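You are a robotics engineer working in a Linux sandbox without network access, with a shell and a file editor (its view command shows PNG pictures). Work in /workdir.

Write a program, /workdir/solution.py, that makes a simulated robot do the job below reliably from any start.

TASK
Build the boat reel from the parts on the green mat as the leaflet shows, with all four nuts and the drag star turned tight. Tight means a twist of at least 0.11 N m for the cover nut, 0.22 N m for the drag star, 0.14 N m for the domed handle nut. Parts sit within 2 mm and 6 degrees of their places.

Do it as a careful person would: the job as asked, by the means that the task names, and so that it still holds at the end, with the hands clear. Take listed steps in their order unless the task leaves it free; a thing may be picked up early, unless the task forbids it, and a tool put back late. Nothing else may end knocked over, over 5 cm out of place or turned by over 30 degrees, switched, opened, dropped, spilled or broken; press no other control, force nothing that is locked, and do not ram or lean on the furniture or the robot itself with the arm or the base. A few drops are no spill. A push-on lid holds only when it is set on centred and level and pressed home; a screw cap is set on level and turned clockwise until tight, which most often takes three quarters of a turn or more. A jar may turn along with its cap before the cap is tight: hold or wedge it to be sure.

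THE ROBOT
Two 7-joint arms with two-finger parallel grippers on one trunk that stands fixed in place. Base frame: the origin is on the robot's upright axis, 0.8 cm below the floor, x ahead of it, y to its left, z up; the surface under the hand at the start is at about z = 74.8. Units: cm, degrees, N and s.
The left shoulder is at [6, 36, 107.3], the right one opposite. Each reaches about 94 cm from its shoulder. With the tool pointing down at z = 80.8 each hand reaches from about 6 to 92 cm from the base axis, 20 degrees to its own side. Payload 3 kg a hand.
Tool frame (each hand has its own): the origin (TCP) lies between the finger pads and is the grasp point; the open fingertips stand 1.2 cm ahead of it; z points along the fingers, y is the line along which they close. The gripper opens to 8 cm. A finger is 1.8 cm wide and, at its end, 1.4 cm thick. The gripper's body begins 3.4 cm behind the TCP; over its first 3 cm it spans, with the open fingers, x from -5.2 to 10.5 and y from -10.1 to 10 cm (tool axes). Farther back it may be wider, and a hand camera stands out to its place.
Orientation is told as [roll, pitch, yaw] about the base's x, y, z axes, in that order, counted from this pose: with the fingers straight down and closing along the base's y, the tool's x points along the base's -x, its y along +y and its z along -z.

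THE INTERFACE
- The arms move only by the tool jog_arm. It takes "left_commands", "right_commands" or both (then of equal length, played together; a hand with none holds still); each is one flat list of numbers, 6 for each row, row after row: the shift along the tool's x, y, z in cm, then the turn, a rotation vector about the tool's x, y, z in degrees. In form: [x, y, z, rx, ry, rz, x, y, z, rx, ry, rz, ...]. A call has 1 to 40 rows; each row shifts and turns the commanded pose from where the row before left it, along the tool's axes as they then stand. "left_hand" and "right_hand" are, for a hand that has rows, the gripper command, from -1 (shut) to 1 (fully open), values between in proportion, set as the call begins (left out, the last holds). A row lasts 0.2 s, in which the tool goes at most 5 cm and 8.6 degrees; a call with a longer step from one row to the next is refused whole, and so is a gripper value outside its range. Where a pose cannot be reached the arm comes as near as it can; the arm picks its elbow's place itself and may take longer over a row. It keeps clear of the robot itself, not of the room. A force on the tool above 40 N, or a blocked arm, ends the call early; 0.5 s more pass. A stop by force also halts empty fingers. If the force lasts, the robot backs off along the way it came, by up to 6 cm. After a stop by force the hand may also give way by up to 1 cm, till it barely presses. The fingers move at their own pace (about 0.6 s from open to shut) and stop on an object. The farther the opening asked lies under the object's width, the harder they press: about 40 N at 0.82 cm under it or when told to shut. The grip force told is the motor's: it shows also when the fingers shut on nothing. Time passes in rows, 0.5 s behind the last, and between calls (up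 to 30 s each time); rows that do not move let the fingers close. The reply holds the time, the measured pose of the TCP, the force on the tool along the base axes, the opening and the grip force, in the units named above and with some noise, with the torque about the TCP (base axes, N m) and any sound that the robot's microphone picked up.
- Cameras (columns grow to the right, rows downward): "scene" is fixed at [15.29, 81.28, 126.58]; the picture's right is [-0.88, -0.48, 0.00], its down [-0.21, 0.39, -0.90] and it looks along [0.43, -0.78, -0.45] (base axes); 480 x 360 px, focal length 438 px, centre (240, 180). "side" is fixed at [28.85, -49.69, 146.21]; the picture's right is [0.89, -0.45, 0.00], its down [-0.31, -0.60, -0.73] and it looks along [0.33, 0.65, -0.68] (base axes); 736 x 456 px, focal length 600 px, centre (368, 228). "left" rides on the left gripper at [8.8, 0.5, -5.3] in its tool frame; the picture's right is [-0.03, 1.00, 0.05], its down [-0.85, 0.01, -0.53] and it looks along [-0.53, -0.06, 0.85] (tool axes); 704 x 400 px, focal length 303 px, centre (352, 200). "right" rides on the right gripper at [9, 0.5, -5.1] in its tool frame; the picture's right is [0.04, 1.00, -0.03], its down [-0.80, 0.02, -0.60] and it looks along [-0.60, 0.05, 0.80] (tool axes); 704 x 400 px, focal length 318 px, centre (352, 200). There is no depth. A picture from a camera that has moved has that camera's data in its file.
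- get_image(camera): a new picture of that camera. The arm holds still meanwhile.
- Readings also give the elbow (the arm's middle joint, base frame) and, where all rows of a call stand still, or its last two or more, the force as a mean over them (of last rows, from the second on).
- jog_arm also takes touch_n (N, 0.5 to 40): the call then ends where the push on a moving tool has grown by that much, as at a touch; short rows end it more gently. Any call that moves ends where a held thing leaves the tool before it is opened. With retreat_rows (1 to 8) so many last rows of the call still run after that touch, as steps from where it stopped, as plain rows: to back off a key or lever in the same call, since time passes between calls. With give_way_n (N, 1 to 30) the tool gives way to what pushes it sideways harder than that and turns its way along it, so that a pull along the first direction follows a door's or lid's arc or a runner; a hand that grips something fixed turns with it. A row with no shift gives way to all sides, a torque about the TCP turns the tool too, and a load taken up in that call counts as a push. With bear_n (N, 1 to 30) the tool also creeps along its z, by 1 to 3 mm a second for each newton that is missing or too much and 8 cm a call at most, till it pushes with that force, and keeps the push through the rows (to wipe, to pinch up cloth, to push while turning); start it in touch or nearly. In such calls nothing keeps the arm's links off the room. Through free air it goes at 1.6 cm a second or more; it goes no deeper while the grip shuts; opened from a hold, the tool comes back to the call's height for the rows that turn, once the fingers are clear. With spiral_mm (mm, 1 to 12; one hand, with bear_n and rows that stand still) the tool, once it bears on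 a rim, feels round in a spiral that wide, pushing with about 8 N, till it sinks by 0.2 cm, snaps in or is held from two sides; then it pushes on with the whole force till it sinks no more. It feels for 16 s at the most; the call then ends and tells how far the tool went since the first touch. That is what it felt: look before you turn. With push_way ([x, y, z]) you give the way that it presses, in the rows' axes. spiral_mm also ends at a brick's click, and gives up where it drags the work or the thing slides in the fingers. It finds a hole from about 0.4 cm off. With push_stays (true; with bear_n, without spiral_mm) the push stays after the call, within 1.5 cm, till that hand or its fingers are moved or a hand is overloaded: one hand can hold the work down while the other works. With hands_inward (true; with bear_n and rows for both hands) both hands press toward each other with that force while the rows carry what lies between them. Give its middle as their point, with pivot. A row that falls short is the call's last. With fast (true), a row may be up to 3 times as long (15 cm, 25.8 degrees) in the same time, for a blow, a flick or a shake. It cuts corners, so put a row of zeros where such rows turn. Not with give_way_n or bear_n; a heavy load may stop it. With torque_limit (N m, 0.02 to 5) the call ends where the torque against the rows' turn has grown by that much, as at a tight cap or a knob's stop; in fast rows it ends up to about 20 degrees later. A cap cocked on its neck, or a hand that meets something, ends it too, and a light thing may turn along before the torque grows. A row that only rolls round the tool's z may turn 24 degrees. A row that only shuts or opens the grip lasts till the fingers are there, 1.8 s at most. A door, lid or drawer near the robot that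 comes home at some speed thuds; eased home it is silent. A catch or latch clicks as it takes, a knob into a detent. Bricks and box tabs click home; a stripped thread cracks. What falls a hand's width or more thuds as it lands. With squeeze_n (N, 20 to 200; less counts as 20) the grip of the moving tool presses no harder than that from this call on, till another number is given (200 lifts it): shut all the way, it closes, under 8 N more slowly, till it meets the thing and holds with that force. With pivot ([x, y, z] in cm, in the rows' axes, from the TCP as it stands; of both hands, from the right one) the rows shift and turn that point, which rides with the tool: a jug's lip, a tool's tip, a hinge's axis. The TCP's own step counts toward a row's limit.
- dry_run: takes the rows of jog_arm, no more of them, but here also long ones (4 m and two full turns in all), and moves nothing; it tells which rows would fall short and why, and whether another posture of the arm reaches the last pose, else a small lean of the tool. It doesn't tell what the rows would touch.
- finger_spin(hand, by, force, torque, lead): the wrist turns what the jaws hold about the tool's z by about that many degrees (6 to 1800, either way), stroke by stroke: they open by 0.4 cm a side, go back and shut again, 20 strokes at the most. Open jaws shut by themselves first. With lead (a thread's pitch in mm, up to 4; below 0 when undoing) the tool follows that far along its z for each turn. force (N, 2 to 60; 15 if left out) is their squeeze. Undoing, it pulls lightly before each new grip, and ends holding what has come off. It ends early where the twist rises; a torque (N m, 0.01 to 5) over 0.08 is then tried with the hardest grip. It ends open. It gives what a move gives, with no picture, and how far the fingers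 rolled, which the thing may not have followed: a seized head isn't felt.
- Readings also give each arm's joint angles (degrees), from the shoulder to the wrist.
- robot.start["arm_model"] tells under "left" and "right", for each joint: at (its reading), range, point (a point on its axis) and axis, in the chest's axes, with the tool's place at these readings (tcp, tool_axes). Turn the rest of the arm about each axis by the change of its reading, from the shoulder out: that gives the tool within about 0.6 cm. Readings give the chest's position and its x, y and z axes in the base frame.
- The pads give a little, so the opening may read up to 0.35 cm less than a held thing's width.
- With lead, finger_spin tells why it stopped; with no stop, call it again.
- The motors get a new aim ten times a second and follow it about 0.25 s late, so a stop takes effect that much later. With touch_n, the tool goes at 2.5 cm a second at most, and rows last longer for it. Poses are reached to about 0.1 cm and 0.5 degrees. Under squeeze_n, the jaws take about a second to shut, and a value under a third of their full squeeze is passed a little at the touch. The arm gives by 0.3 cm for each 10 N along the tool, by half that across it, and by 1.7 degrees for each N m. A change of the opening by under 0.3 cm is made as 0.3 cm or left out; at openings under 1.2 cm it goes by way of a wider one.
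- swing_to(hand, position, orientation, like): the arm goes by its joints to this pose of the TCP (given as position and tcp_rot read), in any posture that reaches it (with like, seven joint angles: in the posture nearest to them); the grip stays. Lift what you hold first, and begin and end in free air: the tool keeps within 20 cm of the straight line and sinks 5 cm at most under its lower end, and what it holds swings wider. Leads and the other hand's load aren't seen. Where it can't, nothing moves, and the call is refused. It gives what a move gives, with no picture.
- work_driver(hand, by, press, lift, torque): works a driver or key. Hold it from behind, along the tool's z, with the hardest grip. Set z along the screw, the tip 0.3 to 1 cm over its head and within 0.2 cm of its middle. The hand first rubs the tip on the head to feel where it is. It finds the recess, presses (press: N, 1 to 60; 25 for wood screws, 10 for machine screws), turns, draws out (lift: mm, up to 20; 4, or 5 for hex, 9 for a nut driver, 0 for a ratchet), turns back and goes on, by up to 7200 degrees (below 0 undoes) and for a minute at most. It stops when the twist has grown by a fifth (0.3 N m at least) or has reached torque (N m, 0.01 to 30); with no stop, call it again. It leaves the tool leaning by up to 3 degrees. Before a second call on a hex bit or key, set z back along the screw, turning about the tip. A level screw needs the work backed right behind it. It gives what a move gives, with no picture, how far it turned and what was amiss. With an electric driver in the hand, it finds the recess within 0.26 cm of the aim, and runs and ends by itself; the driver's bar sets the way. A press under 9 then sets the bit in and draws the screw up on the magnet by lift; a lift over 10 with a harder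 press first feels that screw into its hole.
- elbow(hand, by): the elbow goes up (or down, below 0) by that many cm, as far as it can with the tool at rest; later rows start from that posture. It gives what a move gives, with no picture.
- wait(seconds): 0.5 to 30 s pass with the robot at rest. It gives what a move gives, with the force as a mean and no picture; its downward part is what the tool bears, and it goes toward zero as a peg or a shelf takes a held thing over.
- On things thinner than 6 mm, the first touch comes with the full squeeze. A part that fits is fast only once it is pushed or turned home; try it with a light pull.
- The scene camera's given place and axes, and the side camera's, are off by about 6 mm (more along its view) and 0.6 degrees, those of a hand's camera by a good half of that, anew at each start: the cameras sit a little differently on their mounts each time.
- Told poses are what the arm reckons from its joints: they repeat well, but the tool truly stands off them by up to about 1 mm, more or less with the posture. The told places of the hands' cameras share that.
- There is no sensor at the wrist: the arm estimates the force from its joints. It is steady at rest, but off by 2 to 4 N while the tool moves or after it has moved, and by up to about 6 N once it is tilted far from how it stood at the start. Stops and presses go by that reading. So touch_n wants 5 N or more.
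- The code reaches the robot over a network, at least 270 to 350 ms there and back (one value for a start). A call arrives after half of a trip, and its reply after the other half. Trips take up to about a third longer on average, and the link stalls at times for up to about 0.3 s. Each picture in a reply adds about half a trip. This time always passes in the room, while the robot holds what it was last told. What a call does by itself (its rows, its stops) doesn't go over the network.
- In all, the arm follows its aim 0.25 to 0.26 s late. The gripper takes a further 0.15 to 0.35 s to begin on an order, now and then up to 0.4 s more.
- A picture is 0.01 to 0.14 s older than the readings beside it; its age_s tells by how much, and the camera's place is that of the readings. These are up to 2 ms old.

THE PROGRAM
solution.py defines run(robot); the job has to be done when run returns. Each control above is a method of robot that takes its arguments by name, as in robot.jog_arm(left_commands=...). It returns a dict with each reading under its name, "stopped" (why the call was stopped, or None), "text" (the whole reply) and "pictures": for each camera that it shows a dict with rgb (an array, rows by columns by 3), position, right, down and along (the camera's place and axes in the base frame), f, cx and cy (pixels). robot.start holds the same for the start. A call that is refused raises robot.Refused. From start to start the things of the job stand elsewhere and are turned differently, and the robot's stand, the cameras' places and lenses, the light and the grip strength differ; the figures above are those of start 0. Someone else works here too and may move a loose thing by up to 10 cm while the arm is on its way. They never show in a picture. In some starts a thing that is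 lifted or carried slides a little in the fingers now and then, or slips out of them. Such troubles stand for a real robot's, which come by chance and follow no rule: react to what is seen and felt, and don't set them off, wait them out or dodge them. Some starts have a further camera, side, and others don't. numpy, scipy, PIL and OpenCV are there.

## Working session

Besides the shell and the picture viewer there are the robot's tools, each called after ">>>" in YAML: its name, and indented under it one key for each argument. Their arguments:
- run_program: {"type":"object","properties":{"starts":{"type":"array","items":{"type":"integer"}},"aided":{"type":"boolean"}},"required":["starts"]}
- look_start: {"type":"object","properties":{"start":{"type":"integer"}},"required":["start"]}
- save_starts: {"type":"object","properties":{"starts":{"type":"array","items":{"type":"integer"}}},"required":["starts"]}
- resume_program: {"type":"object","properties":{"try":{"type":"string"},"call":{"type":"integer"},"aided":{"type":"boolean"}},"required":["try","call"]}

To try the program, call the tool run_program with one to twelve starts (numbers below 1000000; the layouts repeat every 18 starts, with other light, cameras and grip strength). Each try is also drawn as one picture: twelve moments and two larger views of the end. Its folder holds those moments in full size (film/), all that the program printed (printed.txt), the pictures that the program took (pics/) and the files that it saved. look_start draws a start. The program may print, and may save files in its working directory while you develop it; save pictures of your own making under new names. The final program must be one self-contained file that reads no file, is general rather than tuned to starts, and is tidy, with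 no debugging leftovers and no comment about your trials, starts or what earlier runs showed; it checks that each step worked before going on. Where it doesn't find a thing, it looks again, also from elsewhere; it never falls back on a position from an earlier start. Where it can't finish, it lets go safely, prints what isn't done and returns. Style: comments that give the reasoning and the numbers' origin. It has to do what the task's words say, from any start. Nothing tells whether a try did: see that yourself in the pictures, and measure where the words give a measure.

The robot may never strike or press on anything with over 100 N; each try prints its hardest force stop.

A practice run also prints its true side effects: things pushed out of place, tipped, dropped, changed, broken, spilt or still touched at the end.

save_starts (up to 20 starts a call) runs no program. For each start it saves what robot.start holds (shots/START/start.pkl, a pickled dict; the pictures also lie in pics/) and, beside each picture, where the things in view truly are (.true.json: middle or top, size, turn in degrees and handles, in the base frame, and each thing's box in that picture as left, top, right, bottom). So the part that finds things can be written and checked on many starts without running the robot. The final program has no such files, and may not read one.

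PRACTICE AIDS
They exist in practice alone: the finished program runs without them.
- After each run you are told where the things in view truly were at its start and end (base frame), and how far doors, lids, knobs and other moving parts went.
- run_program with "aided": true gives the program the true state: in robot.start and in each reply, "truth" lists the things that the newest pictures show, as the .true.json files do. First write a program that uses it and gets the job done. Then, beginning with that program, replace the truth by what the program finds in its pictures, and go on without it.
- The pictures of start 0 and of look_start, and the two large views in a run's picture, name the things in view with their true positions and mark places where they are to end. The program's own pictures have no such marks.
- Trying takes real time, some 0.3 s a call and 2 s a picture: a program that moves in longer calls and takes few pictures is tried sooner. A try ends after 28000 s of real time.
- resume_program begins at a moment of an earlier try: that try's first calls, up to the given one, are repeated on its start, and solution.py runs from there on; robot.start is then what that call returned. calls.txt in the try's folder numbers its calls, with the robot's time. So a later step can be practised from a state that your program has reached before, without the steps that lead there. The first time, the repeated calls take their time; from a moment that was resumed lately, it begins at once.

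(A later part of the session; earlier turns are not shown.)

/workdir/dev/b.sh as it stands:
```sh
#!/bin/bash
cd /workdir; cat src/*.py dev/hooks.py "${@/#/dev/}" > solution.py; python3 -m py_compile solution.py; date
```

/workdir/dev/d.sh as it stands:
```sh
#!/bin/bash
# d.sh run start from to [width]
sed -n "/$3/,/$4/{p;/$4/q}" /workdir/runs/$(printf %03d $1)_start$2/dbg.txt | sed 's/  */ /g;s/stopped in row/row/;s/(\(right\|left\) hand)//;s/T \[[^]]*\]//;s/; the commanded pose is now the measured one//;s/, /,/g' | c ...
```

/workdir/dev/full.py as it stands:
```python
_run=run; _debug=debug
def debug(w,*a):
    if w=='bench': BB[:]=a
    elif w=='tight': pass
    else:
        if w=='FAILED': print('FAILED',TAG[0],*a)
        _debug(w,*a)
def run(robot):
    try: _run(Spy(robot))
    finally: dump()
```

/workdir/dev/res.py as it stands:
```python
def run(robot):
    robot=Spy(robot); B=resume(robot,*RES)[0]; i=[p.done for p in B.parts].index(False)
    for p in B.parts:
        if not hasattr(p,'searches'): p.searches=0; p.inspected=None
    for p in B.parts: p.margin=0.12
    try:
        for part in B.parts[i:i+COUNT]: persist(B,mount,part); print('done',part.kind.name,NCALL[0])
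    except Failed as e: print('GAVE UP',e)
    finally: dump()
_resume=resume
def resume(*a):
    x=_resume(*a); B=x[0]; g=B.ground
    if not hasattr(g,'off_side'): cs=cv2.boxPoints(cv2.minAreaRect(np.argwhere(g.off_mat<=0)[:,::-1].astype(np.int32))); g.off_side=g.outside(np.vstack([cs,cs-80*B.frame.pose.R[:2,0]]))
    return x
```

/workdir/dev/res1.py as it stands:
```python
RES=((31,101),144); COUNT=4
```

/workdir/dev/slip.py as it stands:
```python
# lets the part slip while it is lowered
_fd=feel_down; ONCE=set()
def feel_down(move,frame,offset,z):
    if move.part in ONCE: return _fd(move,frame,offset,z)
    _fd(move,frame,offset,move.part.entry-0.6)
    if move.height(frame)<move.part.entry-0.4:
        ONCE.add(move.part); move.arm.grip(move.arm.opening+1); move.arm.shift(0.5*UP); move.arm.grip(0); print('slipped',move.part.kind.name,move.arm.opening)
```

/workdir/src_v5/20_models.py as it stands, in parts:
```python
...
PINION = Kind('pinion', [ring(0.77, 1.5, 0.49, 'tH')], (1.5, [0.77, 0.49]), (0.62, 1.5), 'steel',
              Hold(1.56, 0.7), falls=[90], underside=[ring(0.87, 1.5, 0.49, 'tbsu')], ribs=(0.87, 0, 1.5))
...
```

```bash
cd /workdir/dev; ./d.sh 40 101 "FAILED" "XXXX" 130 | grep -v "^ \[\| sighted\| held\| frame\| felt" | head -48
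```

```text
FAILED it slipped out of the fingers
CHECKPOINT 4 165 255s cpu 9s 163MB
 cand pinion 0.51 [45.9 19.7] t0 lo0.1; 0.36 [45.4 19.5] t89 lo-0.8; 0.28 [47.1 14. ] t89 lo-0.1; 0.23 [50.6 17.1] t89 lo6.3; 0.22
 placed 9 pinion 0.50 rise 0.11 lean 3.1 
 placed 10 pinion 0.34 rise 0.05 lean 0.8 
 placed 11 pinion 0.43 rise 0.05 lean 0.8 
 cand pinion
CHECKPOINT 5 177 273s cpu 13s 186MB
MOVE drive gear ('left','cost 2.6 tilt 0 rake 0.0 yaw 227 stroke 0')
 gripped 15 drive gear 0.66 w -0.11 load [ 0. -0. 0.01] 
FAILED it slipped out of the fingers
CHECKPOINT 5 198 307s cpu 16s 186MB
 cand drive gear 0.19 [76.1 13. ] t40 lo-0.1; 0.19 [76.1 13. ] t40 lo-0.1; 0.13 [72.6 15.3] t1 lo7.6; 0.13 [74. 17.] t45 lo7.0; 0.
 placed 21 drive gear 0.50 rise 0.11 lean 0.5 
 placed 22 drive gear 0.69 rise -0.21 lean 2.5 
 placed 23 drive gear 0.59 rise 0.05 lean 2.1 
 cand drive gear
CHECKPOINT 6 210 336s cpu 21s 186MB
MOVE drag disc ('left','cost 2.5 tilt 0 rake 0.0 yaw 227 stroke 0')
 gripped 27 drag disc 0.59 w -0.12 load [ 0.08 -0.03 -0.59] 
FAILED it slipped out of the fingers
CHECKPOINT 6 233 382s cpu 25s 186MB
 cand drag disc 0.12 [61.5 18.5] t27 lo-0.4; 0.06 [62.2 19.3] t0 lo1.5; 0.01 [60.3 26.2] t37 lo7.6; -0.11 [60.7 27.7] t3 lo7.5; -0
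 placed 33 drag disc -0.22 rise -0.21 lean 1.1 
 placed 34 drag disc 0.64 rise 3.68 lean 6.2 
 placed 35 drag disc 0.49 rise 3.90 lean 2.3 
 cand drag disc
MOVE drag disc ('left','cost 1.2 tilt 0 rake 0.0 yaw 277 stroke 0')
 gripped 39 drag disc 0.30 w -0.27 load [-0.31 0.14 -0.55] 
 placed 42 drag disc 0.90 rise -0.16 lean 2.0 
CHECKPOINT 7 283 569s cpu 34s 186MB
MOVE pressure plate ('left','cost 7.2 tilt 0 rake 0.0 yaw 257 stroke 0')
 gripped 47 pressure plate 0.68 w -0.07 load [ 0.01 -0.01 0.05] 
 SLID 48 pressure plate 0.54 0.68 [-0. 0. -0.12] [0. 0. 0.] old new 
FAILED it slipped out of the fingers
CHECKPOINT 7 305 613s cpu 45s 186MB
 cand pressure plate 0.23 [59.7 27.6] t161 lo0.1; 0.21 [61.4 18.6] t155 lo-0.4; 0.14 [71.4 1.5] t157 lo-0.5; 0.14 [71.4 1.5] t157 
 placed 53 pressure plate 0.77 rise -0.05 lean 1.9 
 placed 54 pressure plate 0.71 rise 0.11 lean 1.7 
 placed 55 pressure plate 0.67 rise 0.05 lean 1.1 
 cand pressure plate
```

```bash
cd /workdir/dev; cat > slip2.py <<'E'
_aip=at_its_place
def at_its_place(B,p,V): return (0.0,0.0,None) if p.kind is PINION else _aip(B,p,V)
E
echo "RES=((31,101),144); COUNT=1" > res1.py; ./b.sh res.py res1.py slip.py slip2.py
```

```text
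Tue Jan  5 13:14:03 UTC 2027
```

>>> resume_program:
  try: "031_start101"
  call: 144

```text
start 101: the program ran to its end; ended at 572 s after 69 calls; force stops 0; side effects: the hand isn't clear of boat pinion; picture: runs/041_start101/film.png
truly, at the start (base frame, cm): red sealed bearing middle [74.9, 31.1, 75.1], turned 148.0 degrees; boat reel spool middle [76.0, 14.0, 78.3], turned -72.0 degrees; gear bridge middle [46.6, 42.8, 78.1], turned 42.0 degrees; pinion gear middle [62.3, 12.8, 75.4], turned 78.0 degrees; dark ratchet wheel middle [79.9, 6.3, 76.7], turned -72.0 degrees; brass drive gear middle [65.9, 38.5, 75.1], turned 63.0 degrees; carbon drag disc middle [72.8, 4.0, 76.6], turned -72.0 degrees; pressure plate middle [54.4, 2.8, 75.1], turned -178.0 degrees; gear cover middle [66.7, 54.9, 76.4], turned -111.0 degrees; white spacer sleeve middle [46.0, 19.7, 75.5], turned -161.0 degrees; twin grip handle middle [52.1, 21.8, 76.1], turned -99.0 degrees; cover nut middle [58.3, 40.9, 75.2], turned 48.0 degrees; cover nut middle [54.8, -4.9, 75.2], turned -139.0 degrees; cover nut middle [47.2, 14.1, 75.2], turned -112.0 degrees; drag star middle [63.6, 3.3, 75.1], turned -173.0 degrees; domed handle nut middle [52.8, 30.2, 75.4], turned -136.0 degrees
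truly, at the end (base frame, cm): boat reel spool middle [64.9, 24.4, 80.5], turned -179.0 degrees; gear bridge middle [64.9, 24.4, 85.3], turned -76.0 degrees; pinion gear middle [64.9, 24.4, 83.0], turned -153.0 degrees; dark ratchet wheel middle [62.5, 23.8, 82.5], turned 154.0 degrees; brass drive gear middle [65.9, 38.5, 75.1], turned 63.0 degrees; carbon drag disc middle [72.8, 4.0, 76.6], turned -72.0 degrees; pressure plate middle [54.4, 2.8, 75.1], turned -178.0 degrees; gear cover middle [66.7, 54.9, 76.4], turned -111.0 degrees; white spacer sleeve middle [46.0, 19.7, 75.5], turned -161.0 degrees; twin grip handle middle [52.1, 21.8, 76.1], turned -99.0 degrees; cover nut middle [58.3, 40.9, 75.2], turned 48.0 degrees; cover nut middle [54.8, -4.9, 75.2], turned -139.0 degrees; cover nut middle [47.2, 14.1, 75.2], turned -112.0 degrees; drag star middle [63.6, 3.3, 75.1], turned -173.0 degrees; domed handle nut middle [52.8, 30.2, 75.4], turned -136.0 degrees; boat reel parts board middle [74.7, 9.7, 75.8], turned -72.0 degrees
slipped pinion 0.0
done pinion 213
```

```bash
cd /workdir; rm -rf src_v5; cp -r src src_v5; df -h . | tail -1; dev/b.sh full.py
```

```text
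/dev/vda        252G   18G   65G  22% /
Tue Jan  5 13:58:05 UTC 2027
```

>>> run_program:
  starts: [136,137,138,139,140,141,142,148,149,150,152,153]

```text
start 136: the program ran to its end; ended at 1738 s after 612 calls; force stops 0; side effects: none; picture: runs/042_start136/film.png
truly, at the start (base frame, cm): red sealed bearing middle [62.7, 22.9, 73.8], turned -54.0 degrees; boat reel spool middle [68.1, -8.9, 77.1], turned -91.0 degrees; gear bridge middle [47.5, 37.3, 76.9], turned 102.0 degrees; pinion gear middle [42.2, 24.0, 74.0], turned -126.0 degrees; dark ratchet wheel middle [69.4, -18.0, 75.5], turned -91.0 degrees; brass drive gear middle [62.4, -0.1, 73.8], turned -101.0 degrees; carbon drag disc middle [61.5, -17.8, 75.4], turned -91.0 degrees; pressure plate middle [41.4, -16.4, 73.7], turned 83.0 degrees; gear cover middle [65.5, 37.1, 75.2], turned 55.0 degrees; white spacer sleeve middle [72.3, 11.1, 74.1], turned 136.0 degrees; twin grip handle middle [55.3, 19.7, 74.8], turned 81.0 degrees; cover nut middle [40.2, -1.1, 73.9], turned -94.0 degrees; cover nut middle [46.5, -9.5, 73.9], turned 142.0 degrees; cover nut middle [52.5, 6.3, 73.9], turned 2.0 degrees; drag star middle [49.2, -1.5, 73.8], turned 75.0 degrees; domed handle nut middle [77.0, -10.4, 74.0], turned -99.0 degrees
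truly, at the end (base frame, cm): red sealed bearing middle [60.5, 8.1, 76.1], turned 61.0 degrees; boat reel spool middle [60.5, 8.1, 79.4], turned 145.0 degrees; gear bridge middle [60.5, 8.1, 84.5], turned -93.0 degrees; pinion gear middle [60.5, 8.1, 82.1], turned 24.0 degrees; dark ratchet wheel middle [57.9, 8.2, 81.6], turned 21.0 degrees; brass drive gear middle [57.9, 8.2, 82.3], turned 113.0 degrees; carbon drag disc middle [57.9, 8.2, 82.8], turned 19.0 degrees; pressure plate middle [57.9, 8.2, 83.4], turned 173.0 degrees; gear cover middle [60.5, 8.1, 83.2], turned -93.0 degrees; white spacer sleeve middle [57.9, 8.3, 84.7], turned 96.0 degrees; twin grip handle middle [57.9, 8.3, 88.3], turned 87.0 degrees; cover nut middle [58.9, 12.0, 84.5], turned -31.0 degrees; cover nut middle [64.7, 7.9, 84.5], turned 21.0 degrees; cover nut middle [58.5, 4.4, 84.5], turned -50.0 degrees; drag star middle [57.7, 8.4, 86.1], turned 132.0 degrees; domed handle nut middle [57.9, 8.2, 88.1], turned -126.0 degrees
The reel is built.

start 137: the program ran to its end; ended at 1633 s after 591 calls; force stops 0; side effects: none; picture: runs/042_start137/film.png
truly, at the start (base frame, cm): red sealed bearing middle [74.9, 31.1, 75.1], turned 148.0 degrees; boat reel spool middle [76.0, 14.0, 78.3], turned -72.0 degrees; gear bridge middle [46.6, 42.8, 78.1], turned 42.0 degrees; pinion gear middle [62.4, 12.7, 75.4], turned 78.0 degrees; dark ratchet wheel middle [79.9, 6.3, 76.7], turned -72.0 degrees; brass drive gear middle [65.9, 38.5, 75.1], turned 63.0 degrees; carbon drag disc middle [72.8, 3.9, 76.6], turned -72.0 degrees; pressure plate middle [54.4, 2.7, 75.1], turned -178.0 degrees; gear cover middle [66.7, 54.8, 76.4], turned -111.0 degrees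; white spacer sleeve middle [46.0, 19.7, 75.5], turned -161.0 degrees; twin grip handle middle [52.1, 21.8, 76.1], turned -99.0 degrees; cover nut middle [58.3, 40.8, 75.2], turned 48.0 degrees; cover nut middle [54.8, -4.9, 75.2], turned -139.0 degrees; cover nut middle [47.2, 14.0, 75.2], turned -112.0 degrees; drag star middle [63.6, 3.3, 75.1], turned -173.0 degrees; domed handle nut middle [52.8, 30.2, 75.4], turned -136.0 degrees
truly, at the end (base frame, cm): red sealed bearing middle [64.9, 24.4, 77.4], turned -147.0 degrees; boat reel spool middle [64.9, 24.4, 80.5], turned -179.0 degrees; gear bridge middle [64.9, 24.4, 85.3], turned -76.0 degrees; pinion gear middle [64.9, 24.4, 83.0], turned 0.0 degrees; dark ratchet wheel middle [62.5, 23.7, 82.5], turned -65.0 degrees; brass drive gear middle [62.5, 23.7, 83.1], turned -106.0 degrees; carbon drag disc middle [62.5, 23.8, 83.7], turned -140.0 degrees; pressure plate middle [62.5, 23.8, 84.2], turned 94.0 degrees; gear cover middle [64.9, 24.4, 84.1], turned -76.0 degrees; white spacer sleeve middle [62.5, 23.8, 85.4], turned -154.0 degrees; twin grip handle middle [62.5, 23.8, 88.8], turned -77.0 degrees; cover nut middle [68.8, 25.4, 85.3], turned -61.0 degrees; cover nut middle [62.4, 27.5, 85.3], turned 60.0 degrees; cover nut middle [64.2, 20.5, 85.3], turned -156.0 degrees; drag star middle [62.4, 23.9, 86.7], turned 129.0 degrees; domed handle nut middle [62.5, 23.8, 88.7], turned 169.0 degrees
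The reel is built.

start 138: the program ran to its end; ended at 1708 s after 621 calls; force stops 0; side effects: none; picture: runs/042_start138/film.png
truly, at the start (base frame, cm): red sealed bearing middle [76.8, 29.3, 74.5], turned -81.0 degrees; boat reel spool middle [79.1, 15.1, 77.4], turned -150.0 degrees; gear bridge middle [49.8, 31.8, 77.4], turned -26.0 degrees; pinion gear middle [55.0, -10.0, 74.7], turned -99.0 degrees; dark ratchet wheel middle [77.5, -7.5, 76.1], turned -79.0 degrees; brass drive gear middle [43.7, 19.7, 74.5], turned 34.0 degrees; carbon drag disc middle [70.2, -8.9, 76.0], turned -79.0 degrees; pressure plate middle [51.7, -5.7, 74.4], turned 157.0 degrees; gear cover middle [63.9, 38.5, 75.8], turned 168.0 degrees; white spacer sleeve middle [84.6, 3.8, 74.8], turned -12.0 degrees; twin grip handle middle [49.7, 10.5, 75.4], turned 96.0 degrees; cover nut middle [56.3, 2.4, 74.6], turned 66.0 degrees; cover nut middle [52.7, 21.1, 74.6], turned 150.0 degrees; cover nut middle [83.5, -16.6, 74.6], turned -150.0 degrees; drag star middle [57.5, 9.2, 74.5], turned -37.0 degrees; domed handle nut middle [61.2, -2.4, 74.7], turned 96.0 degrees
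truly, at the end (base frame, cm): red sealed bearing middle [65.3, 15.0, 76.7], turned -22.0 degrees; boat reel spool middle [65.3, 15.0, 79.8], turned -91.0 degrees; gear bridge middle [65.2, 15.0, 84.6], turned -78.0 degrees; pinion gear middle [65.2, 15.0, 82.3], turned -39.0 degrees; dark ratchet wheel middle [62.8, 14.5, 81.8], turned 52.0 degrees; brass drive gear middle [62.8, 14.5, 82.5], turned 4.0 degrees; carbon drag disc middle [62.8, 14.5, 83.0], turned 46.0 degrees; pressure plate middle [62.8, 14.5, 83.5], turned -143.0 degrees; gear cover middle [65.2, 15.1, 83.4], turned -78.0 degrees; white spacer sleeve middle [62.8, 14.5, 84.7], turned 142.0 degrees; twin grip handle middle [62.8, 14.5, 88.1], turned 102.0 degrees; cover nut middle [69.2, 15.8, 84.6], turned 172.0 degrees; cover nut middle [62.8, 18.2, 84.6], turned 56.0 degrees; cover nut middle [64.3, 11.1, 84.6], turned 59.0 degrees; drag star middle [62.9, 14.7, 86.3], turned 74.0 degrees; domed handle nut middle [62.8, 14.5, 88.0], turned -174.0 degrees
The reel is built.

start 139: the program ran to its end; ended at 3648 s after 1207 calls; force stops 0; side effects: wind post0 tipped; wind post0 was pushed out of place; picture: runs/042_start139/film.png
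truly, at the start (base frame, cm): red sealed bearing middle [48.8, 17.7, 75.5], turned 93.0 degrees; boat reel spool middle [84.3, 0.2, 78.8], turned -73.0 degrees; gear bridge middle [56.7, 26.4, 78.6], turned 101.0 degrees; pinion gear middle [64.0, 0.7, 75.7], turned -83.0 degrees; dark ratchet wheel middle [88.3, -8.0, 77.1], turned -73.0 degrees; brass drive gear middle [54.6, 1.9, 75.5], turned 135.0 degrees; carbon drag disc middle [80.8, -10.4, 77.0], turned -73.0 degrees; pressure plate middle [91.7, -17.0, 75.4], turned 27.0 degrees; gear cover middle [71.0, 34.4, 76.8], turned -39.0 degrees; white spacer sleeve middle [68.8, 1.5, 75.8], turned 19.0 degrees; twin grip handle middle [79.1, 22.7, 76.5], turned 168.0 degrees; cover nut middle [68.1, -21.1, 75.6], turned 100.0 degrees; cover nut middle [60.4, 14.1, 75.6], turned 147.0 degrees; cover nut middle [69.3, -1.9, 75.6], turned -51.0 degrees; drag star middle [61.7, 7.5, 75.5], turned 134.0 degrees; domed handle nut middle [64.1, -16.1, 75.7], turned -3.0 degrees
truly, at the end (base frame, cm): red sealed bearing middle [74.3, 11.9, 77.8], turned -115.0 degrees; boat reel spool middle [74.3, 11.9, 81.1], turned 5.0 degrees; gear bridge middle [74.3, 11.9, 86.2], turned -76.0 degrees; pinion gear middle [74.3, 11.9, 83.8], turned -32.0 degrees; dark ratchet wheel middle [71.8, 11.3, 83.2], turned -111.0 degrees; brass drive gear middle [71.8, 11.3, 83.9], turned -8.0 degrees; carbon drag disc middle [71.8, 11.3, 84.5], turned -69.0 degrees; pressure plate middle [71.8, 11.3, 85.0], turned -167.0 degrees; gear cover middle [74.3, 12.0, 84.9], turned -76.0 degrees; white spacer sleeve middle [71.8, 11.3, 86.3], turned -32.0 degrees; twin grip handle middle [71.7, 11.3, 89.9], turned -76.0 degrees; cover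 nut middle [71.6, 15.2, 86.2], turned -174.0 degrees; cover nut middle [73.5, 7.7, 86.2], turned 53.0 degrees; cover nut middle [78.4, 13.0, 86.2], turned 21.0 degrees; drag star middle [71.6, 11.4, 87.7], turned 155.0 degrees; domed handle nut middle [71.8, 11.3, 89.8], turned 86.0 degrees
FAILED pressure plate it is not where it was seen before
FAILED pressure plate the hand met something on the way down to it
FAILED cover nut the hand met something on the way down to it
FAILED cover nut it slipped out of the fingers
FAILED cover nut it was not found
FAILED cover nut it was not found
FAILED cover nut it was not found
FAILED cover nut it is not where it was seen before
FAILED handle nut it turns on without getting tight
Stopped: it turns on without getting tight. Not done: handle nut

start 140: the program ran to its end; ended at 1874 s after 648 calls; force stops 0; side effects: none; picture: runs/042_start140/film.png
truly, at the start (base frame, cm): red sealed bearing middle [67.5, 11.4, 75.0], turned 107.0 degrees; boat reel spool middle [67.6, -4.6, 78.2], turned -60.0 degrees; gear bridge middle [39.9, 31.7, 78.1], turned 146.0 degrees; pinion gear middle [72.3, 12.1, 75.3], turned 21.0 degrees; dark ratchet wheel middle [73.1, -11.7, 76.6], turned -60.0 degrees; brass drive gear middle [52.8, 15.6, 75.0], turned 145.0 degrees; carbon drag disc middle [66.4, -15.5, 76.6], turned -60.0 degrees; pressure plate middle [74.9, 6.8, 75.0], turned -61.0 degrees; gear cover middle [62.2, 25.3, 76.4], turned 89.0 degrees; white spacer sleeve middle [62.6, 14.8, 75.3], turned -53.0 degrees; twin grip handle middle [47.1, 5.1, 76.0], turned 41.0 degrees; cover nut middle [44.6, -22.1, 75.1], turned -73.0 degrees; cover nut middle [45.0, -3.8, 75.1], turned 12.0 degrees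; cover nut middle [50.8, -1.1, 75.1], turned -23.0 degrees; drag star middle [48.5, -10.6, 75.0], turned -136.0 degrees; domed handle nut middle [40.6, -12.7, 75.2], turned -127.0 degrees
truly, at the end (base frame, cm): red sealed bearing middle [59.5, 5.6, 77.3], turned 64.0 degrees; boat reel spool middle [59.5, 5.6, 80.6], turned 70.0 degrees; gear bridge middle [59.5, 5.6, 85.5], turned -82.0 degrees; pinion gear middle [59.5, 5.6, 83.2], turned 2.0 degrees; dark ratchet wheel middle [56.9, 5.2, 82.6], turned -38.0 degrees; brass drive gear middle [56.9, 5.3, 83.3], turned 166.0 degrees; carbon drag disc middle [56.9, 5.2, 83.9], turned -55.0 degrees; pressure plate middle [57.0, 5.3, 84.4], turned 154.0 degrees; gear cover middle [59.5, 5.6, 84.3], turned -82.0 degrees; white spacer sleeve middle [56.9, 5.3, 85.6], turned 167.0 degrees; twin grip handle middle [56.9, 5.3, 89.2], turned -83.0 degrees; cover nut middle [58.2, 1.6, 85.5], turned 106.0 degrees; cover nut middle [63.6, 6.1, 85.5], turned -78.0 degrees; cover nut middle [57.2, 9.0, 85.5], turned 12.0 degrees; drag star middle [57.2, 5.3, 87.0], turned 17.0 degrees; domed handle nut middle [56.9, 5.3, 89.0], turned 28.0 degrees
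FAILED handle nut it turns on without getting tight
Stopped: it turns on without getting tight. Not done: handle nut

start 141: the program ran to its end; ended at 2141 s after 714 calls; force stops 0; side effects: none; picture: runs/042_start141/film.png
truly, at the start (base frame, cm): red sealed bearing middle [61.8, -15.6, 75.2], turned 66.0 degrees; boat reel spool middle [85.6, -17.5, 78.4], turned -81.0 degrees; gear bridge middle [53.2, 20.3, 78.2], turned -177.0 degrees; pinion gear middle [65.6, 22.6, 75.5], turned -93.0 degrees; dark ratchet wheel middle [88.2, -26.0, 76.8], turned 104.0 degrees; brass drive gear middle [69.2, -0.3, 75.2], turned -93.0 degrees; carbon drag disc middle [80.8, -27.0, 76.7], turned 118.0 degrees; pressure plate middle [67.0, -14.4, 75.2], turned -92.0 degrees; gear cover middle [76.0, 26.1, 76.5], turned -4.0 degrees; white spacer sleeve middle [73.1, 12.8, 75.6], turned 163.0 degrees; twin grip handle middle [62.8, -3.1, 76.2], turned 70.0 degrees; cover nut middle [55.1, -3.0, 75.3], turned 153.0 degrees; cover nut middle [70.2, -19.6, 75.3], turned 105.0 degrees; cover nut middle [59.8, -21.3, 75.3], turned -93.0 degrees; drag star middle [63.9, 13.0, 75.2], turned -111.0 degrees; domed handle nut middle [70.5, -6.7, 75.4], turned -101.0 degrees
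truly, at the end (base frame, cm): red sealed bearing middle [77.8, -2.0, 77.5], turned 37.0 degrees; boat reel spool middle [77.8, -2.0, 80.6], turned -134.0 degrees; gear bridge middle [77.7, -2.0, 85.5], turned -76.0 degrees; pinion gear middle [77.8, -2.0, 83.2], turned 50.0 degrees; dark ratchet wheel middle [75.4, -2.6, 82.7], turned 94.0 degrees; brass drive gear middle [75.3, -2.6, 83.3], turned 154.0 degrees; carbon drag disc middle [75.3, -2.6, 83.9], turned -129.0 degrees; pressure plate middle [75.4, -2.6, 84.4], turned -165.0 degrees; gear cover middle [77.8, -2.0, 84.3], turned -76.0 degrees; white spacer sleeve middle [75.4, -2.6, 85.6], turned 70.0 degrees; twin grip handle middle [75.3, -2.6, 89.1], turned 104.0 degrees; cover nut middle [77.0, -6.0, 85.5], turned 25.0 degrees; cover nut middle [81.7, -1.0, 85.5], turned 7.0 degrees; cover nut middle [75.2, 1.1, 85.5], turned 104.0 degrees; drag star middle [75.1, -2.6, 87.0], turned -177.0 degrees; domed handle nut middle [75.3, -2.6, 88.9], turned 6.0 degrees
The reel is built.

start 142: the program ran to its end; ended at 1793 s after 629 calls; force stops 0; side effects: none; picture: runs/042_start142/film.png
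truly, at the start (base frame, cm): red sealed bearing middle [52.3, -5.1, 75.3], turned 72.0 degrees; boat reel spool middle [61.1, -15.6, 78.5], turned -98.0 degrees; gear bridge middle [52.5, 25.8, 78.3], turned 89.0 degrees; pinion gear middle [45.8, 6.3, 75.6], turned -21.0 degrees; dark ratchet wheel middle [61.1, -24.4, 76.9], turned -77.0 degrees; brass drive gear middle [54.5, 12.7, 75.3], turned -20.0 degrees; carbon drag disc middle [53.7, -23.3, 76.8], turned -90.0 degrees; pressure plate middle [77.3, 0.6, 75.3], turned -13.0 degrees; gear cover middle [76.0, 25.9, 76.6], turned -21.0 degrees; white spacer sleeve middle [44.0, -23.1, 75.6], turned -2.0 degrees; twin grip handle middle [44.4, -10.7, 76.3], turned -136.0 degrees; cover nut middle [58.0, -5.7, 75.4], turned 17.0 degrees; cover nut middle [68.4, 20.5, 75.4], turned -165.0 degrees; cover nut middle [41.6, -17.7, 75.4], turned -38.0 degrees; drag star middle [51.2, 5.3, 75.3], turned 93.0 degrees; domed handle nut middle [51.0, -1.7, 75.5], turned 58.0 degrees
truly, at the end (base frame, cm): red sealed bearing middle [65.5, 2.8, 77.6], turned -31.0 degrees; boat reel spool middle [65.4, 2.8, 80.7], turned 55.0 degrees; gear bridge middle [65.5, 2.8, 85.6], turned -99.0 degrees; pinion gear middle [65.4, 2.8, 83.3], turned 162.0 degrees; dark ratchet wheel middle [63.0, 3.2, 82.7], turned 40.0 degrees; brass drive gear middle [63.0, 3.2, 83.4], turned 8.0 degrees; carbon drag disc middle [63.0, 3.2, 84.0], turned 29.0 degrees; pressure plate middle [63.0, 3.2, 84.5], turned 144.0 degrees; gear cover middle [65.4, 2.9, 84.3], turned -99.0 degrees; white spacer sleeve middle [63.0, 3.2, 85.7], turned 121.0 degrees; twin grip handle middle [63.0, 3.2, 89.1], turned -100.0 degrees; cover nut middle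 [63.1, -0.5, 85.5], turned -75.0 degrees; cover nut middle [69.4, 2.1, 85.5], turned -171.0 degrees; cover nut middle [64.3, 6.7, 85.5], turned -24.0 degrees; drag star middle [63.1, 3.4, 87.0], turned 69.0 degrees; domed handle nut middle [63.0, 3.2, 89.0], turned -46.0 degrees
The reel is built.

start 148: the program ran to its end; ended at 1659 s after 595 calls; force stops 0; side effects: none; picture: runs/042_start148/film.png
truly, at the start (base frame, cm): red sealed bearing middle [75.6, 18.2, 73.6], turned -35.0 degrees; boat reel spool middle [74.3, 7.8, 76.8], turned -77.0 degrees; gear bridge middle [39.7, 40.1, 76.6], turned 67.0 degrees; pinion gear middle [53.2, 6.9, 73.9], turned -139.0 degrees; dark ratchet wheel middle [77.5, -0.4, 75.2], turned -79.0 degrees; brass drive gear middle [44.8, 25.2, 73.6], turned -78.0 degrees; carbon drag disc middle [70.3, -2.0, 75.1], turned 113.0 degrees; pressure plate middle [44.2, 17.1, 73.6], turned -40.0 degrees; gear cover middle [56.1, 40.5, 74.9], turned 93.0 degrees; white spacer sleeve middle [52.2, 24.9, 73.9], turned 104.0 degrees; twin grip handle middle [47.1, 3.4, 74.6], turned 2.0 degrees; cover nut middle [60.9, 7.4, 73.7], turned 147.0 degrees; cover nut middle [73.5, 24.9, 73.7], turned -91.0 degrees; cover nut middle [59.4, 29.0, 73.7], turned -78.0 degrees; drag star middle [52.2, 14.2, 73.6], turned -93.0 degrees; domed handle nut middle [55.5, -4.7, 73.8], turned 80.0 degrees
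truly, at the end (base frame, cm): red sealed bearing middle [61.4, 20.8, 75.9], turned 5.0 degrees; boat reel spool middle [61.4, 20.8, 79.0], turned 160.0 degrees; gear bridge middle [61.4, 20.8, 83.9], turned -79.0 degrees; pinion gear middle [61.4, 20.8, 81.6], turned -66.0 degrees; dark ratchet wheel middle [59.0, 20.3, 81.0], turned 52.0 degrees; brass drive gear middle [59.0, 20.3, 81.7], turned -104.0 degrees; carbon drag disc middle [59.0, 20.3, 82.3], turned 102.0 degrees; pressure plate middle [59.0, 20.3, 82.8], turned -26.0 degrees; gear cover middle [61.4, 20.8, 82.6], turned -78.0 degrees; white spacer sleeve middle [59.0, 20.3, 84.0], turned 84.0 degrees; twin grip handle middle [59.0, 20.3, 87.4], turned -79.0 degrees; cover nut middle [65.4, 21.6, 83.9], turned 159.0 degrees; cover nut middle [59.0, 24.1, 83.9], turned 66.0 degrees; cover nut middle [60.4, 16.9, 83.9], turned 22.0 degrees; drag star middle [59.1, 20.1, 85.3], turned -70.0 degrees; domed handle nut middle [59.0, 20.3, 87.3], turned 58.0 degrees
The reel is built.

start 149: the program ran to its end; ended at 1857 s after 664 calls; force stops 0; side effects: none; picture: runs/042_start149/film.png
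truly, at the start (base frame, cm): red sealed bearing middle [38.5, 11.7, 75.3], turned 36.0 degrees; boat reel spool middle [70.2, -6.1, 78.5], turned -88.0 degrees; gear bridge middle [37.1, 31.5, 78.4], turned -46.0 degrees; pinion gear middle [44.3, -19.3, 75.5], turned -47.0 degrees; dark ratchet wheel middle [71.9, -14.8, 76.9], turned -109.0 degrees; brass drive gear middle [37.9, -9.0, 75.3], turned 18.0 degrees; carbon drag disc middle [64.2, -15.0, 76.8], turned 101.0 degrees; pressure plate middle [48.3, -15.0, 75.2], turned 110.0 degrees; gear cover middle [55.2, 27.7, 76.6], turned -52.0 degrees; white spacer sleeve middle [46.7, 30.0, 75.6], turned -92.0 degrees; twin grip handle middle [51.0, 1.3, 76.2], turned -50.0 degrees; cover nut middle [35.8, 3.9, 75.4], turned 105.0 degrees; cover nut middle [76.0, -21.1, 75.4], turned 50.0 degrees; cover nut middle [65.8, 16.1, 75.4], turned 92.0 degrees; drag star middle [39.9, 2.7, 75.3], turned -161.0 degrees; domed handle nut middle [46.2, -6.0, 75.5], turned -40.0 degrees
truly, at the end (base frame, cm): red sealed bearing middle [57.5, 10.7, 77.6], turned -41.0 degrees; boat reel spool middle [57.5, 10.7, 80.8], turned 38.0 degrees; gear bridge middle [57.5, 10.6, 85.7], turned -86.0 degrees; pinion gear middle [57.5, 10.7, 83.4], turned 15.0 degrees; dark ratchet wheel middle [55.0, 10.5, 82.8], turned 9.0 degrees; brass drive gear middle [55.0, 10.5, 83.5], turned -25.0 degrees; carbon drag disc middle [54.9, 10.4, 84.1], turned 35.0 degrees; pressure plate middle [55.0, 10.5, 84.6], turned 21.0 degrees; gear cover middle [57.4, 10.7, 84.5], turned -86.0 degrees; white spacer sleeve middle [54.9, 10.5, 85.8], turned 9.0 degrees; twin grip handle middle [55.0, 10.5, 89.3], turned -86.0 degrees; cover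 nut middle [55.5, 14.3, 85.7], turned -106.0 degrees; cover nut middle [56.0, 6.8, 85.7], turned 47.0 degrees; cover nut middle [61.6, 10.9, 85.7], turned 79.0 degrees; drag star middle [54.7, 10.5, 87.2], turned 167.0 degrees; domed handle nut middle [55.0, 10.5, 89.2], turned 14.0 degrees
The reel is built.

start 150: the program ran to its end; ended at 2052 s after 674 calls; force stops 0; side effects: none; picture: runs/042_start150/film.png
truly, at the start (base frame, cm): red sealed bearing middle [49.2, -18.8, 74.9], turned 112.0 degrees; boat reel spool middle [76.9, -29.0, 78.1], turned -120.0 degrees; gear bridge middle [60.9, 11.8, 78.0], turned -157.0 degrees; pinion gear middle [63.5, 0.1, 75.1], turned 121.0 degrees; dark ratchet wheel middle [73.5, -37.4, 76.5], turned -114.0 degrees; brass drive gear middle [56.2, -26.0, 74.9], turned 93.0 degrees; carbon drag disc middle [66.8, -33.3, 76.4], turned -134.0 degrees; pressure plate middle [55.6, -27.9, 75.6], turned -66.0 degrees; gear cover middle [86.0, 5.4, 76.2], turned 22.0 degrees; white spacer sleeve middle [47.8, -34.3, 75.2], turned -78.0 degrees; twin grip handle middle [59.8, -11.7, 75.8], turned -32.0 degrees; cover nut middle [68.4, -17.2, 75.0], turned 84.0 degrees; cover nut middle [81.8, -2.9, 75.0], turned -33.0 degrees; cover nut middle [62.4, -8.3, 75.0], turned -36.0 degrees; drag star middle [54.0, -2.4, 74.9], turned 107.0 degrees; domed handle nut middle [52.4, -33.4, 75.1], turned 170.0 degrees
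truly, at the end (base frame, cm): red sealed bearing middle [72.8, -9.4, 77.2], turned 171.0 degrees; boat reel spool middle [72.8, -9.4, 80.4], turned -10.0 degrees; gear bridge middle [72.8, -9.4, 85.4], turned -102.0 degrees; pinion gear middle [72.8, -9.4, 83.1], turned -18.0 degrees; dark ratchet wheel middle [70.3, -8.9, 82.5], turned 4.0 degrees; brass drive gear middle [70.3, -8.9, 83.2], turned -56.0 degrees; carbon drag disc middle [70.3, -8.9, 83.8], turned -23.0 degrees; pressure plate middle [70.3, -8.9, 84.3], turned 6.0 degrees; gear cover middle [72.7, -9.4, 84.2], turned -102.0 degrees; white spacer sleeve middle [70.3, -8.9, 85.6], turned 37.0 degrees; twin grip handle middle [70.3, -8.9, 89.1], turned -101.0 degrees; cover nut middle [76.9, -10.3, 85.4], turned 123.0 degrees; cover nut middle [71.8, -5.4, 85.4], turned -156.0 degrees; cover nut middle [70.3, -12.8, 85.4], turned 43.0 degrees; drag star middle [70.4, -9.2, 87.0], turned -78.0 degrees; domed handle nut middle [70.3, -8.9, 89.0], turned 62.0 degrees
FAILED pressure plate the fingers did not close on it
The reel is built.

start 152: the program ran to its end; ended at 1594 s after 538 calls; force stops 0; side effects: none; picture: runs/042_start152/film.png
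truly, at the start (base frame, cm): red sealed bearing middle [48.4, 3.9, 74.0], turned -7.0 degrees; boat reel spool middle [81.7, -11.6, 77.3], turned -76.0 degrees; gear bridge middle [55.3, 33.9, 77.1], turned -67.0 degrees; pinion gear middle [58.8, -16.2, 74.2], turned 133.0 degrees; dark ratchet wheel middle [85.1, -20.1, 75.7], turned 86.0 degrees; brass drive gear middle [51.9, -13.6, 74.0], turned -133.0 degrees; carbon drag disc middle [77.6, -22.0, 75.6], turned -86.0 degrees; pressure plate middle [50.8, 15.4, 74.0], turned 155.0 degrees; gear cover middle [73.0, 25.6, 75.4], turned -129.0 degrees; white spacer sleeve middle [63.6, -8.3, 74.3], turned -74.0 degrees; twin grip handle middle [54.2, -3.6, 75.0], turned -54.0 degrees; cover nut middle [85.5, 2.4, 74.1], turned 131.0 degrees; cover nut middle [59.5, -22.9, 74.1], turned -3.0 degrees; cover nut middle [50.8, 18.0, 74.1], turned 108.0 degrees; drag star middle [84.3, 9.6, 74.0], turned -74.0 degrees; domed handle nut middle [55.7, 3.0, 74.2], turned 93.0 degrees
truly, at the end (base frame, cm): red sealed bearing middle [70.7, 4.5, 76.3], turned -44.0 degrees; boat reel spool middle [70.7, 4.5, 79.6], turned -139.0 degrees; gear bridge middle [70.7, 4.5, 84.7], turned -84.0 degrees; pinion gear middle [70.7, 4.5, 82.3], turned 151.0 degrees; dark ratchet wheel middle [68.1, 4.2, 81.7], turned -97.0 degrees; brass drive gear middle [68.1, 4.2, 82.4], turned 10.0 degrees; carbon drag disc middle [68.1, 4.3, 83.0], turned 22.0 degrees; pressure plate middle [68.1, 4.2, 83.5], turned -112.0 degrees; gear cover middle [70.7, 4.5, 83.4], turned -84.0 degrees; white spacer sleeve middle [68.1, 4.2, 84.8], turned 68.0 degrees; twin grip handle middle [54.2, -3.6, 75.0], turned -54.0 degrees; cover nut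 middle [69.3, 0.5, 84.7], turned 42.0 degrees; cover nut middle [74.9, 4.9, 84.7], turned 17.0 degrees; cover nut middle [68.6, 8.1, 84.7], turned 54.0 degrees; drag star middle [84.3, 9.6, 74.0], turned -74.0 degrees; domed handle nut middle [55.7, 3.0, 74.2], turned 93.0 degrees
FAILED cover nut it is not where it was seen before
FAILED spacer sleeve no hand can get at it
FAILED spacer sleeve no hand can get at it
FAILED spacer sleeve no hand can get at it
FAILED spacer sleeve no hand can get at it
FAILED spacer sleeve no hand can get at it
FAILED spacer sleeve no hand can get at it
Stopped: no hand can get at it. Not done: drag star, handle, handle nut

start 153: the program ran to its end; ended at 1761 s after 634 calls; force stops 0; side effects: none; picture: runs/042_start153/film.png
truly, at the start (base frame, cm): red sealed bearing middle [53.7, -19.4, 73.6], turned -145.0 degrees; boat reel spool middle [67.7, -29.2, 76.7], turned -95.0 degrees; gear bridge middle [50.0, 17.7, 76.6], turned -178.0 degrees; pinion gear middle [50.7, -8.5, 73.8], turned -89.0 degrees; dark ratchet wheel middle [68.2, -37.8, 75.2], turned -109.0 degrees; brass drive gear middle [46.8, 8.7, 73.6], turned -12.0 degrees; carbon drag disc middle [60.9, -37.2, 75.1], turned 90.0 degrees; pressure plate middle [56.9, -6.7, 74.0], turned 153.0 degrees; gear cover middle [73.8, 5.5, 74.9], turned -104.0 degrees; white spacer sleeve middle [72.1, -11.6, 73.9], turned 173.0 degrees; twin grip handle middle [77.0, -15.2, 74.5], turned -75.0 degrees; cover nut middle [45.7, -23.9, 73.7], turned 177.0 degrees; cover nut middle [42.0, -10.2, 73.7], turned 112.0 degrees; cover nut middle [40.9, -13.3, 73.7], turned -52.0 degrees; drag star middle [47.8, -37.6, 73.6], turned 143.0 degrees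; domed handle nut middle [45.8, -19.0, 73.8], turned 26.0 degrees
truly, at the end (base frame, cm): red sealed bearing middle [62.1, -12.4, 75.8], turned -142.0 degrees; boat reel spool middle [62.1, -12.4, 78.9], turned 10.0 degrees; gear bridge middle [62.1, -12.4, 83.7], turned -98.0 degrees; pinion gear middle [62.1, -12.4, 81.5], turned -70.0 degrees; dark ratchet wheel middle [59.7, -12.1, 80.9], turned -78.0 degrees; brass drive gear middle [59.7, -12.0, 81.6], turned -3.0 degrees; carbon drag disc middle [59.6, -12.0, 82.1], turned -151.0 degrees; pressure plate middle [59.7, -12.0, 82.7], turned 79.0 degrees; gear cover middle [62.1, -12.3, 82.5], turned -98.0 degrees; white spacer sleeve middle [59.7, -12.0, 83.9], turned 177.0 degrees; twin grip handle middle [59.7, -12.1, 87.3], turned 82.0 degrees; cover nut middle [61.0, -8.5, 83.7], turned 114.0 degrees; cover nut middle [59.9, -15.8, 83.7], turned -13.0 degrees; cover nut middle [66.1, -13.0, 83.7], turned 43.0 degrees; drag star middle [59.9, -11.9, 85.2], turned 25.0 degrees; domed handle nut middle [59.7, -12.0, 87.1], turned 66.0 degrees
FAILED handle it is not where it was seen before
The reel is built.
```

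```bash
cd /workdir; ls; ls runs | tail -15; wc -l src/*.py; cat dev/d.sh; cat dev/c.sh; cat dev/b.sh; cat dev/r.sh
```

```text
__pycache__
dev
pics
runs
shots
solution.py
src
src_v1
src_v2
src_v3
src_v4
src_v5
start0
v
039_start135
040_start101
041_start101
042_start136
042_start137
042_start138
042_start139
042_start140
042_start141
042_start142
042_start148
042_start149
042_start150
042_start152
042_start153
   105 src/00_head.py
   192 src/10_solids.py
   197 src/20_models.py
   176 src/30_vision.py
   126 src/35_search.py
   289 src/37_finding.py
   151 src/40_arm.py
   195 src/50_bench.py
   245 src/60_parts.py
   244 src/70_plan.py
   265 src/80_skills.py
   108 src/85_screwing.py
   145 src/90_run.py
  2438 total
#!/bin/bash
# d.sh run start from to [width]
sed -n "/$3/,/$4/{p;/$4/q}" /workdir/runs/$(printf %03d $1)_start$2/dbg.txt | sed 's/  */ /g;s/stopped in row/row/;s/(\(right\|left\) hand)//;s/T \[[^]]*\]//;s/; the commanded pose is now the measured one//;s/, /,/g' | cut -c1-${5:-170}
#!/bin/bash
# c.sh run start from to [width]: compact story
./d.sh "$1" "$2" "$3" "$4" 400 | grep -E "^(MOVE|FAILED|DROPPED| found| lies| SLID|CHECK)|thud" | sed 's/^ \[\([0-9]*\)\].*thud.*/ [\1] thud/;s/\(CHECKPOINT [0-9]* [0-9]*\).*/\1/;s/ rake 0.0//;s/ stroke 0//;s/CHECKPOINT/CK/' | cut -c1-${5:-150}
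#!/bin/bash
cd /workdir; cat src/*.py dev/hooks.py "${@/#/dev/}" > solution.py; python3 -m py_compile solution.py; date
#!/bin/bash
cd /workdir/dev; echo "RES=(($1,$2),$3); COUNT=${4:-1}" > res1.py; ./b.sh res.py res1.py
```

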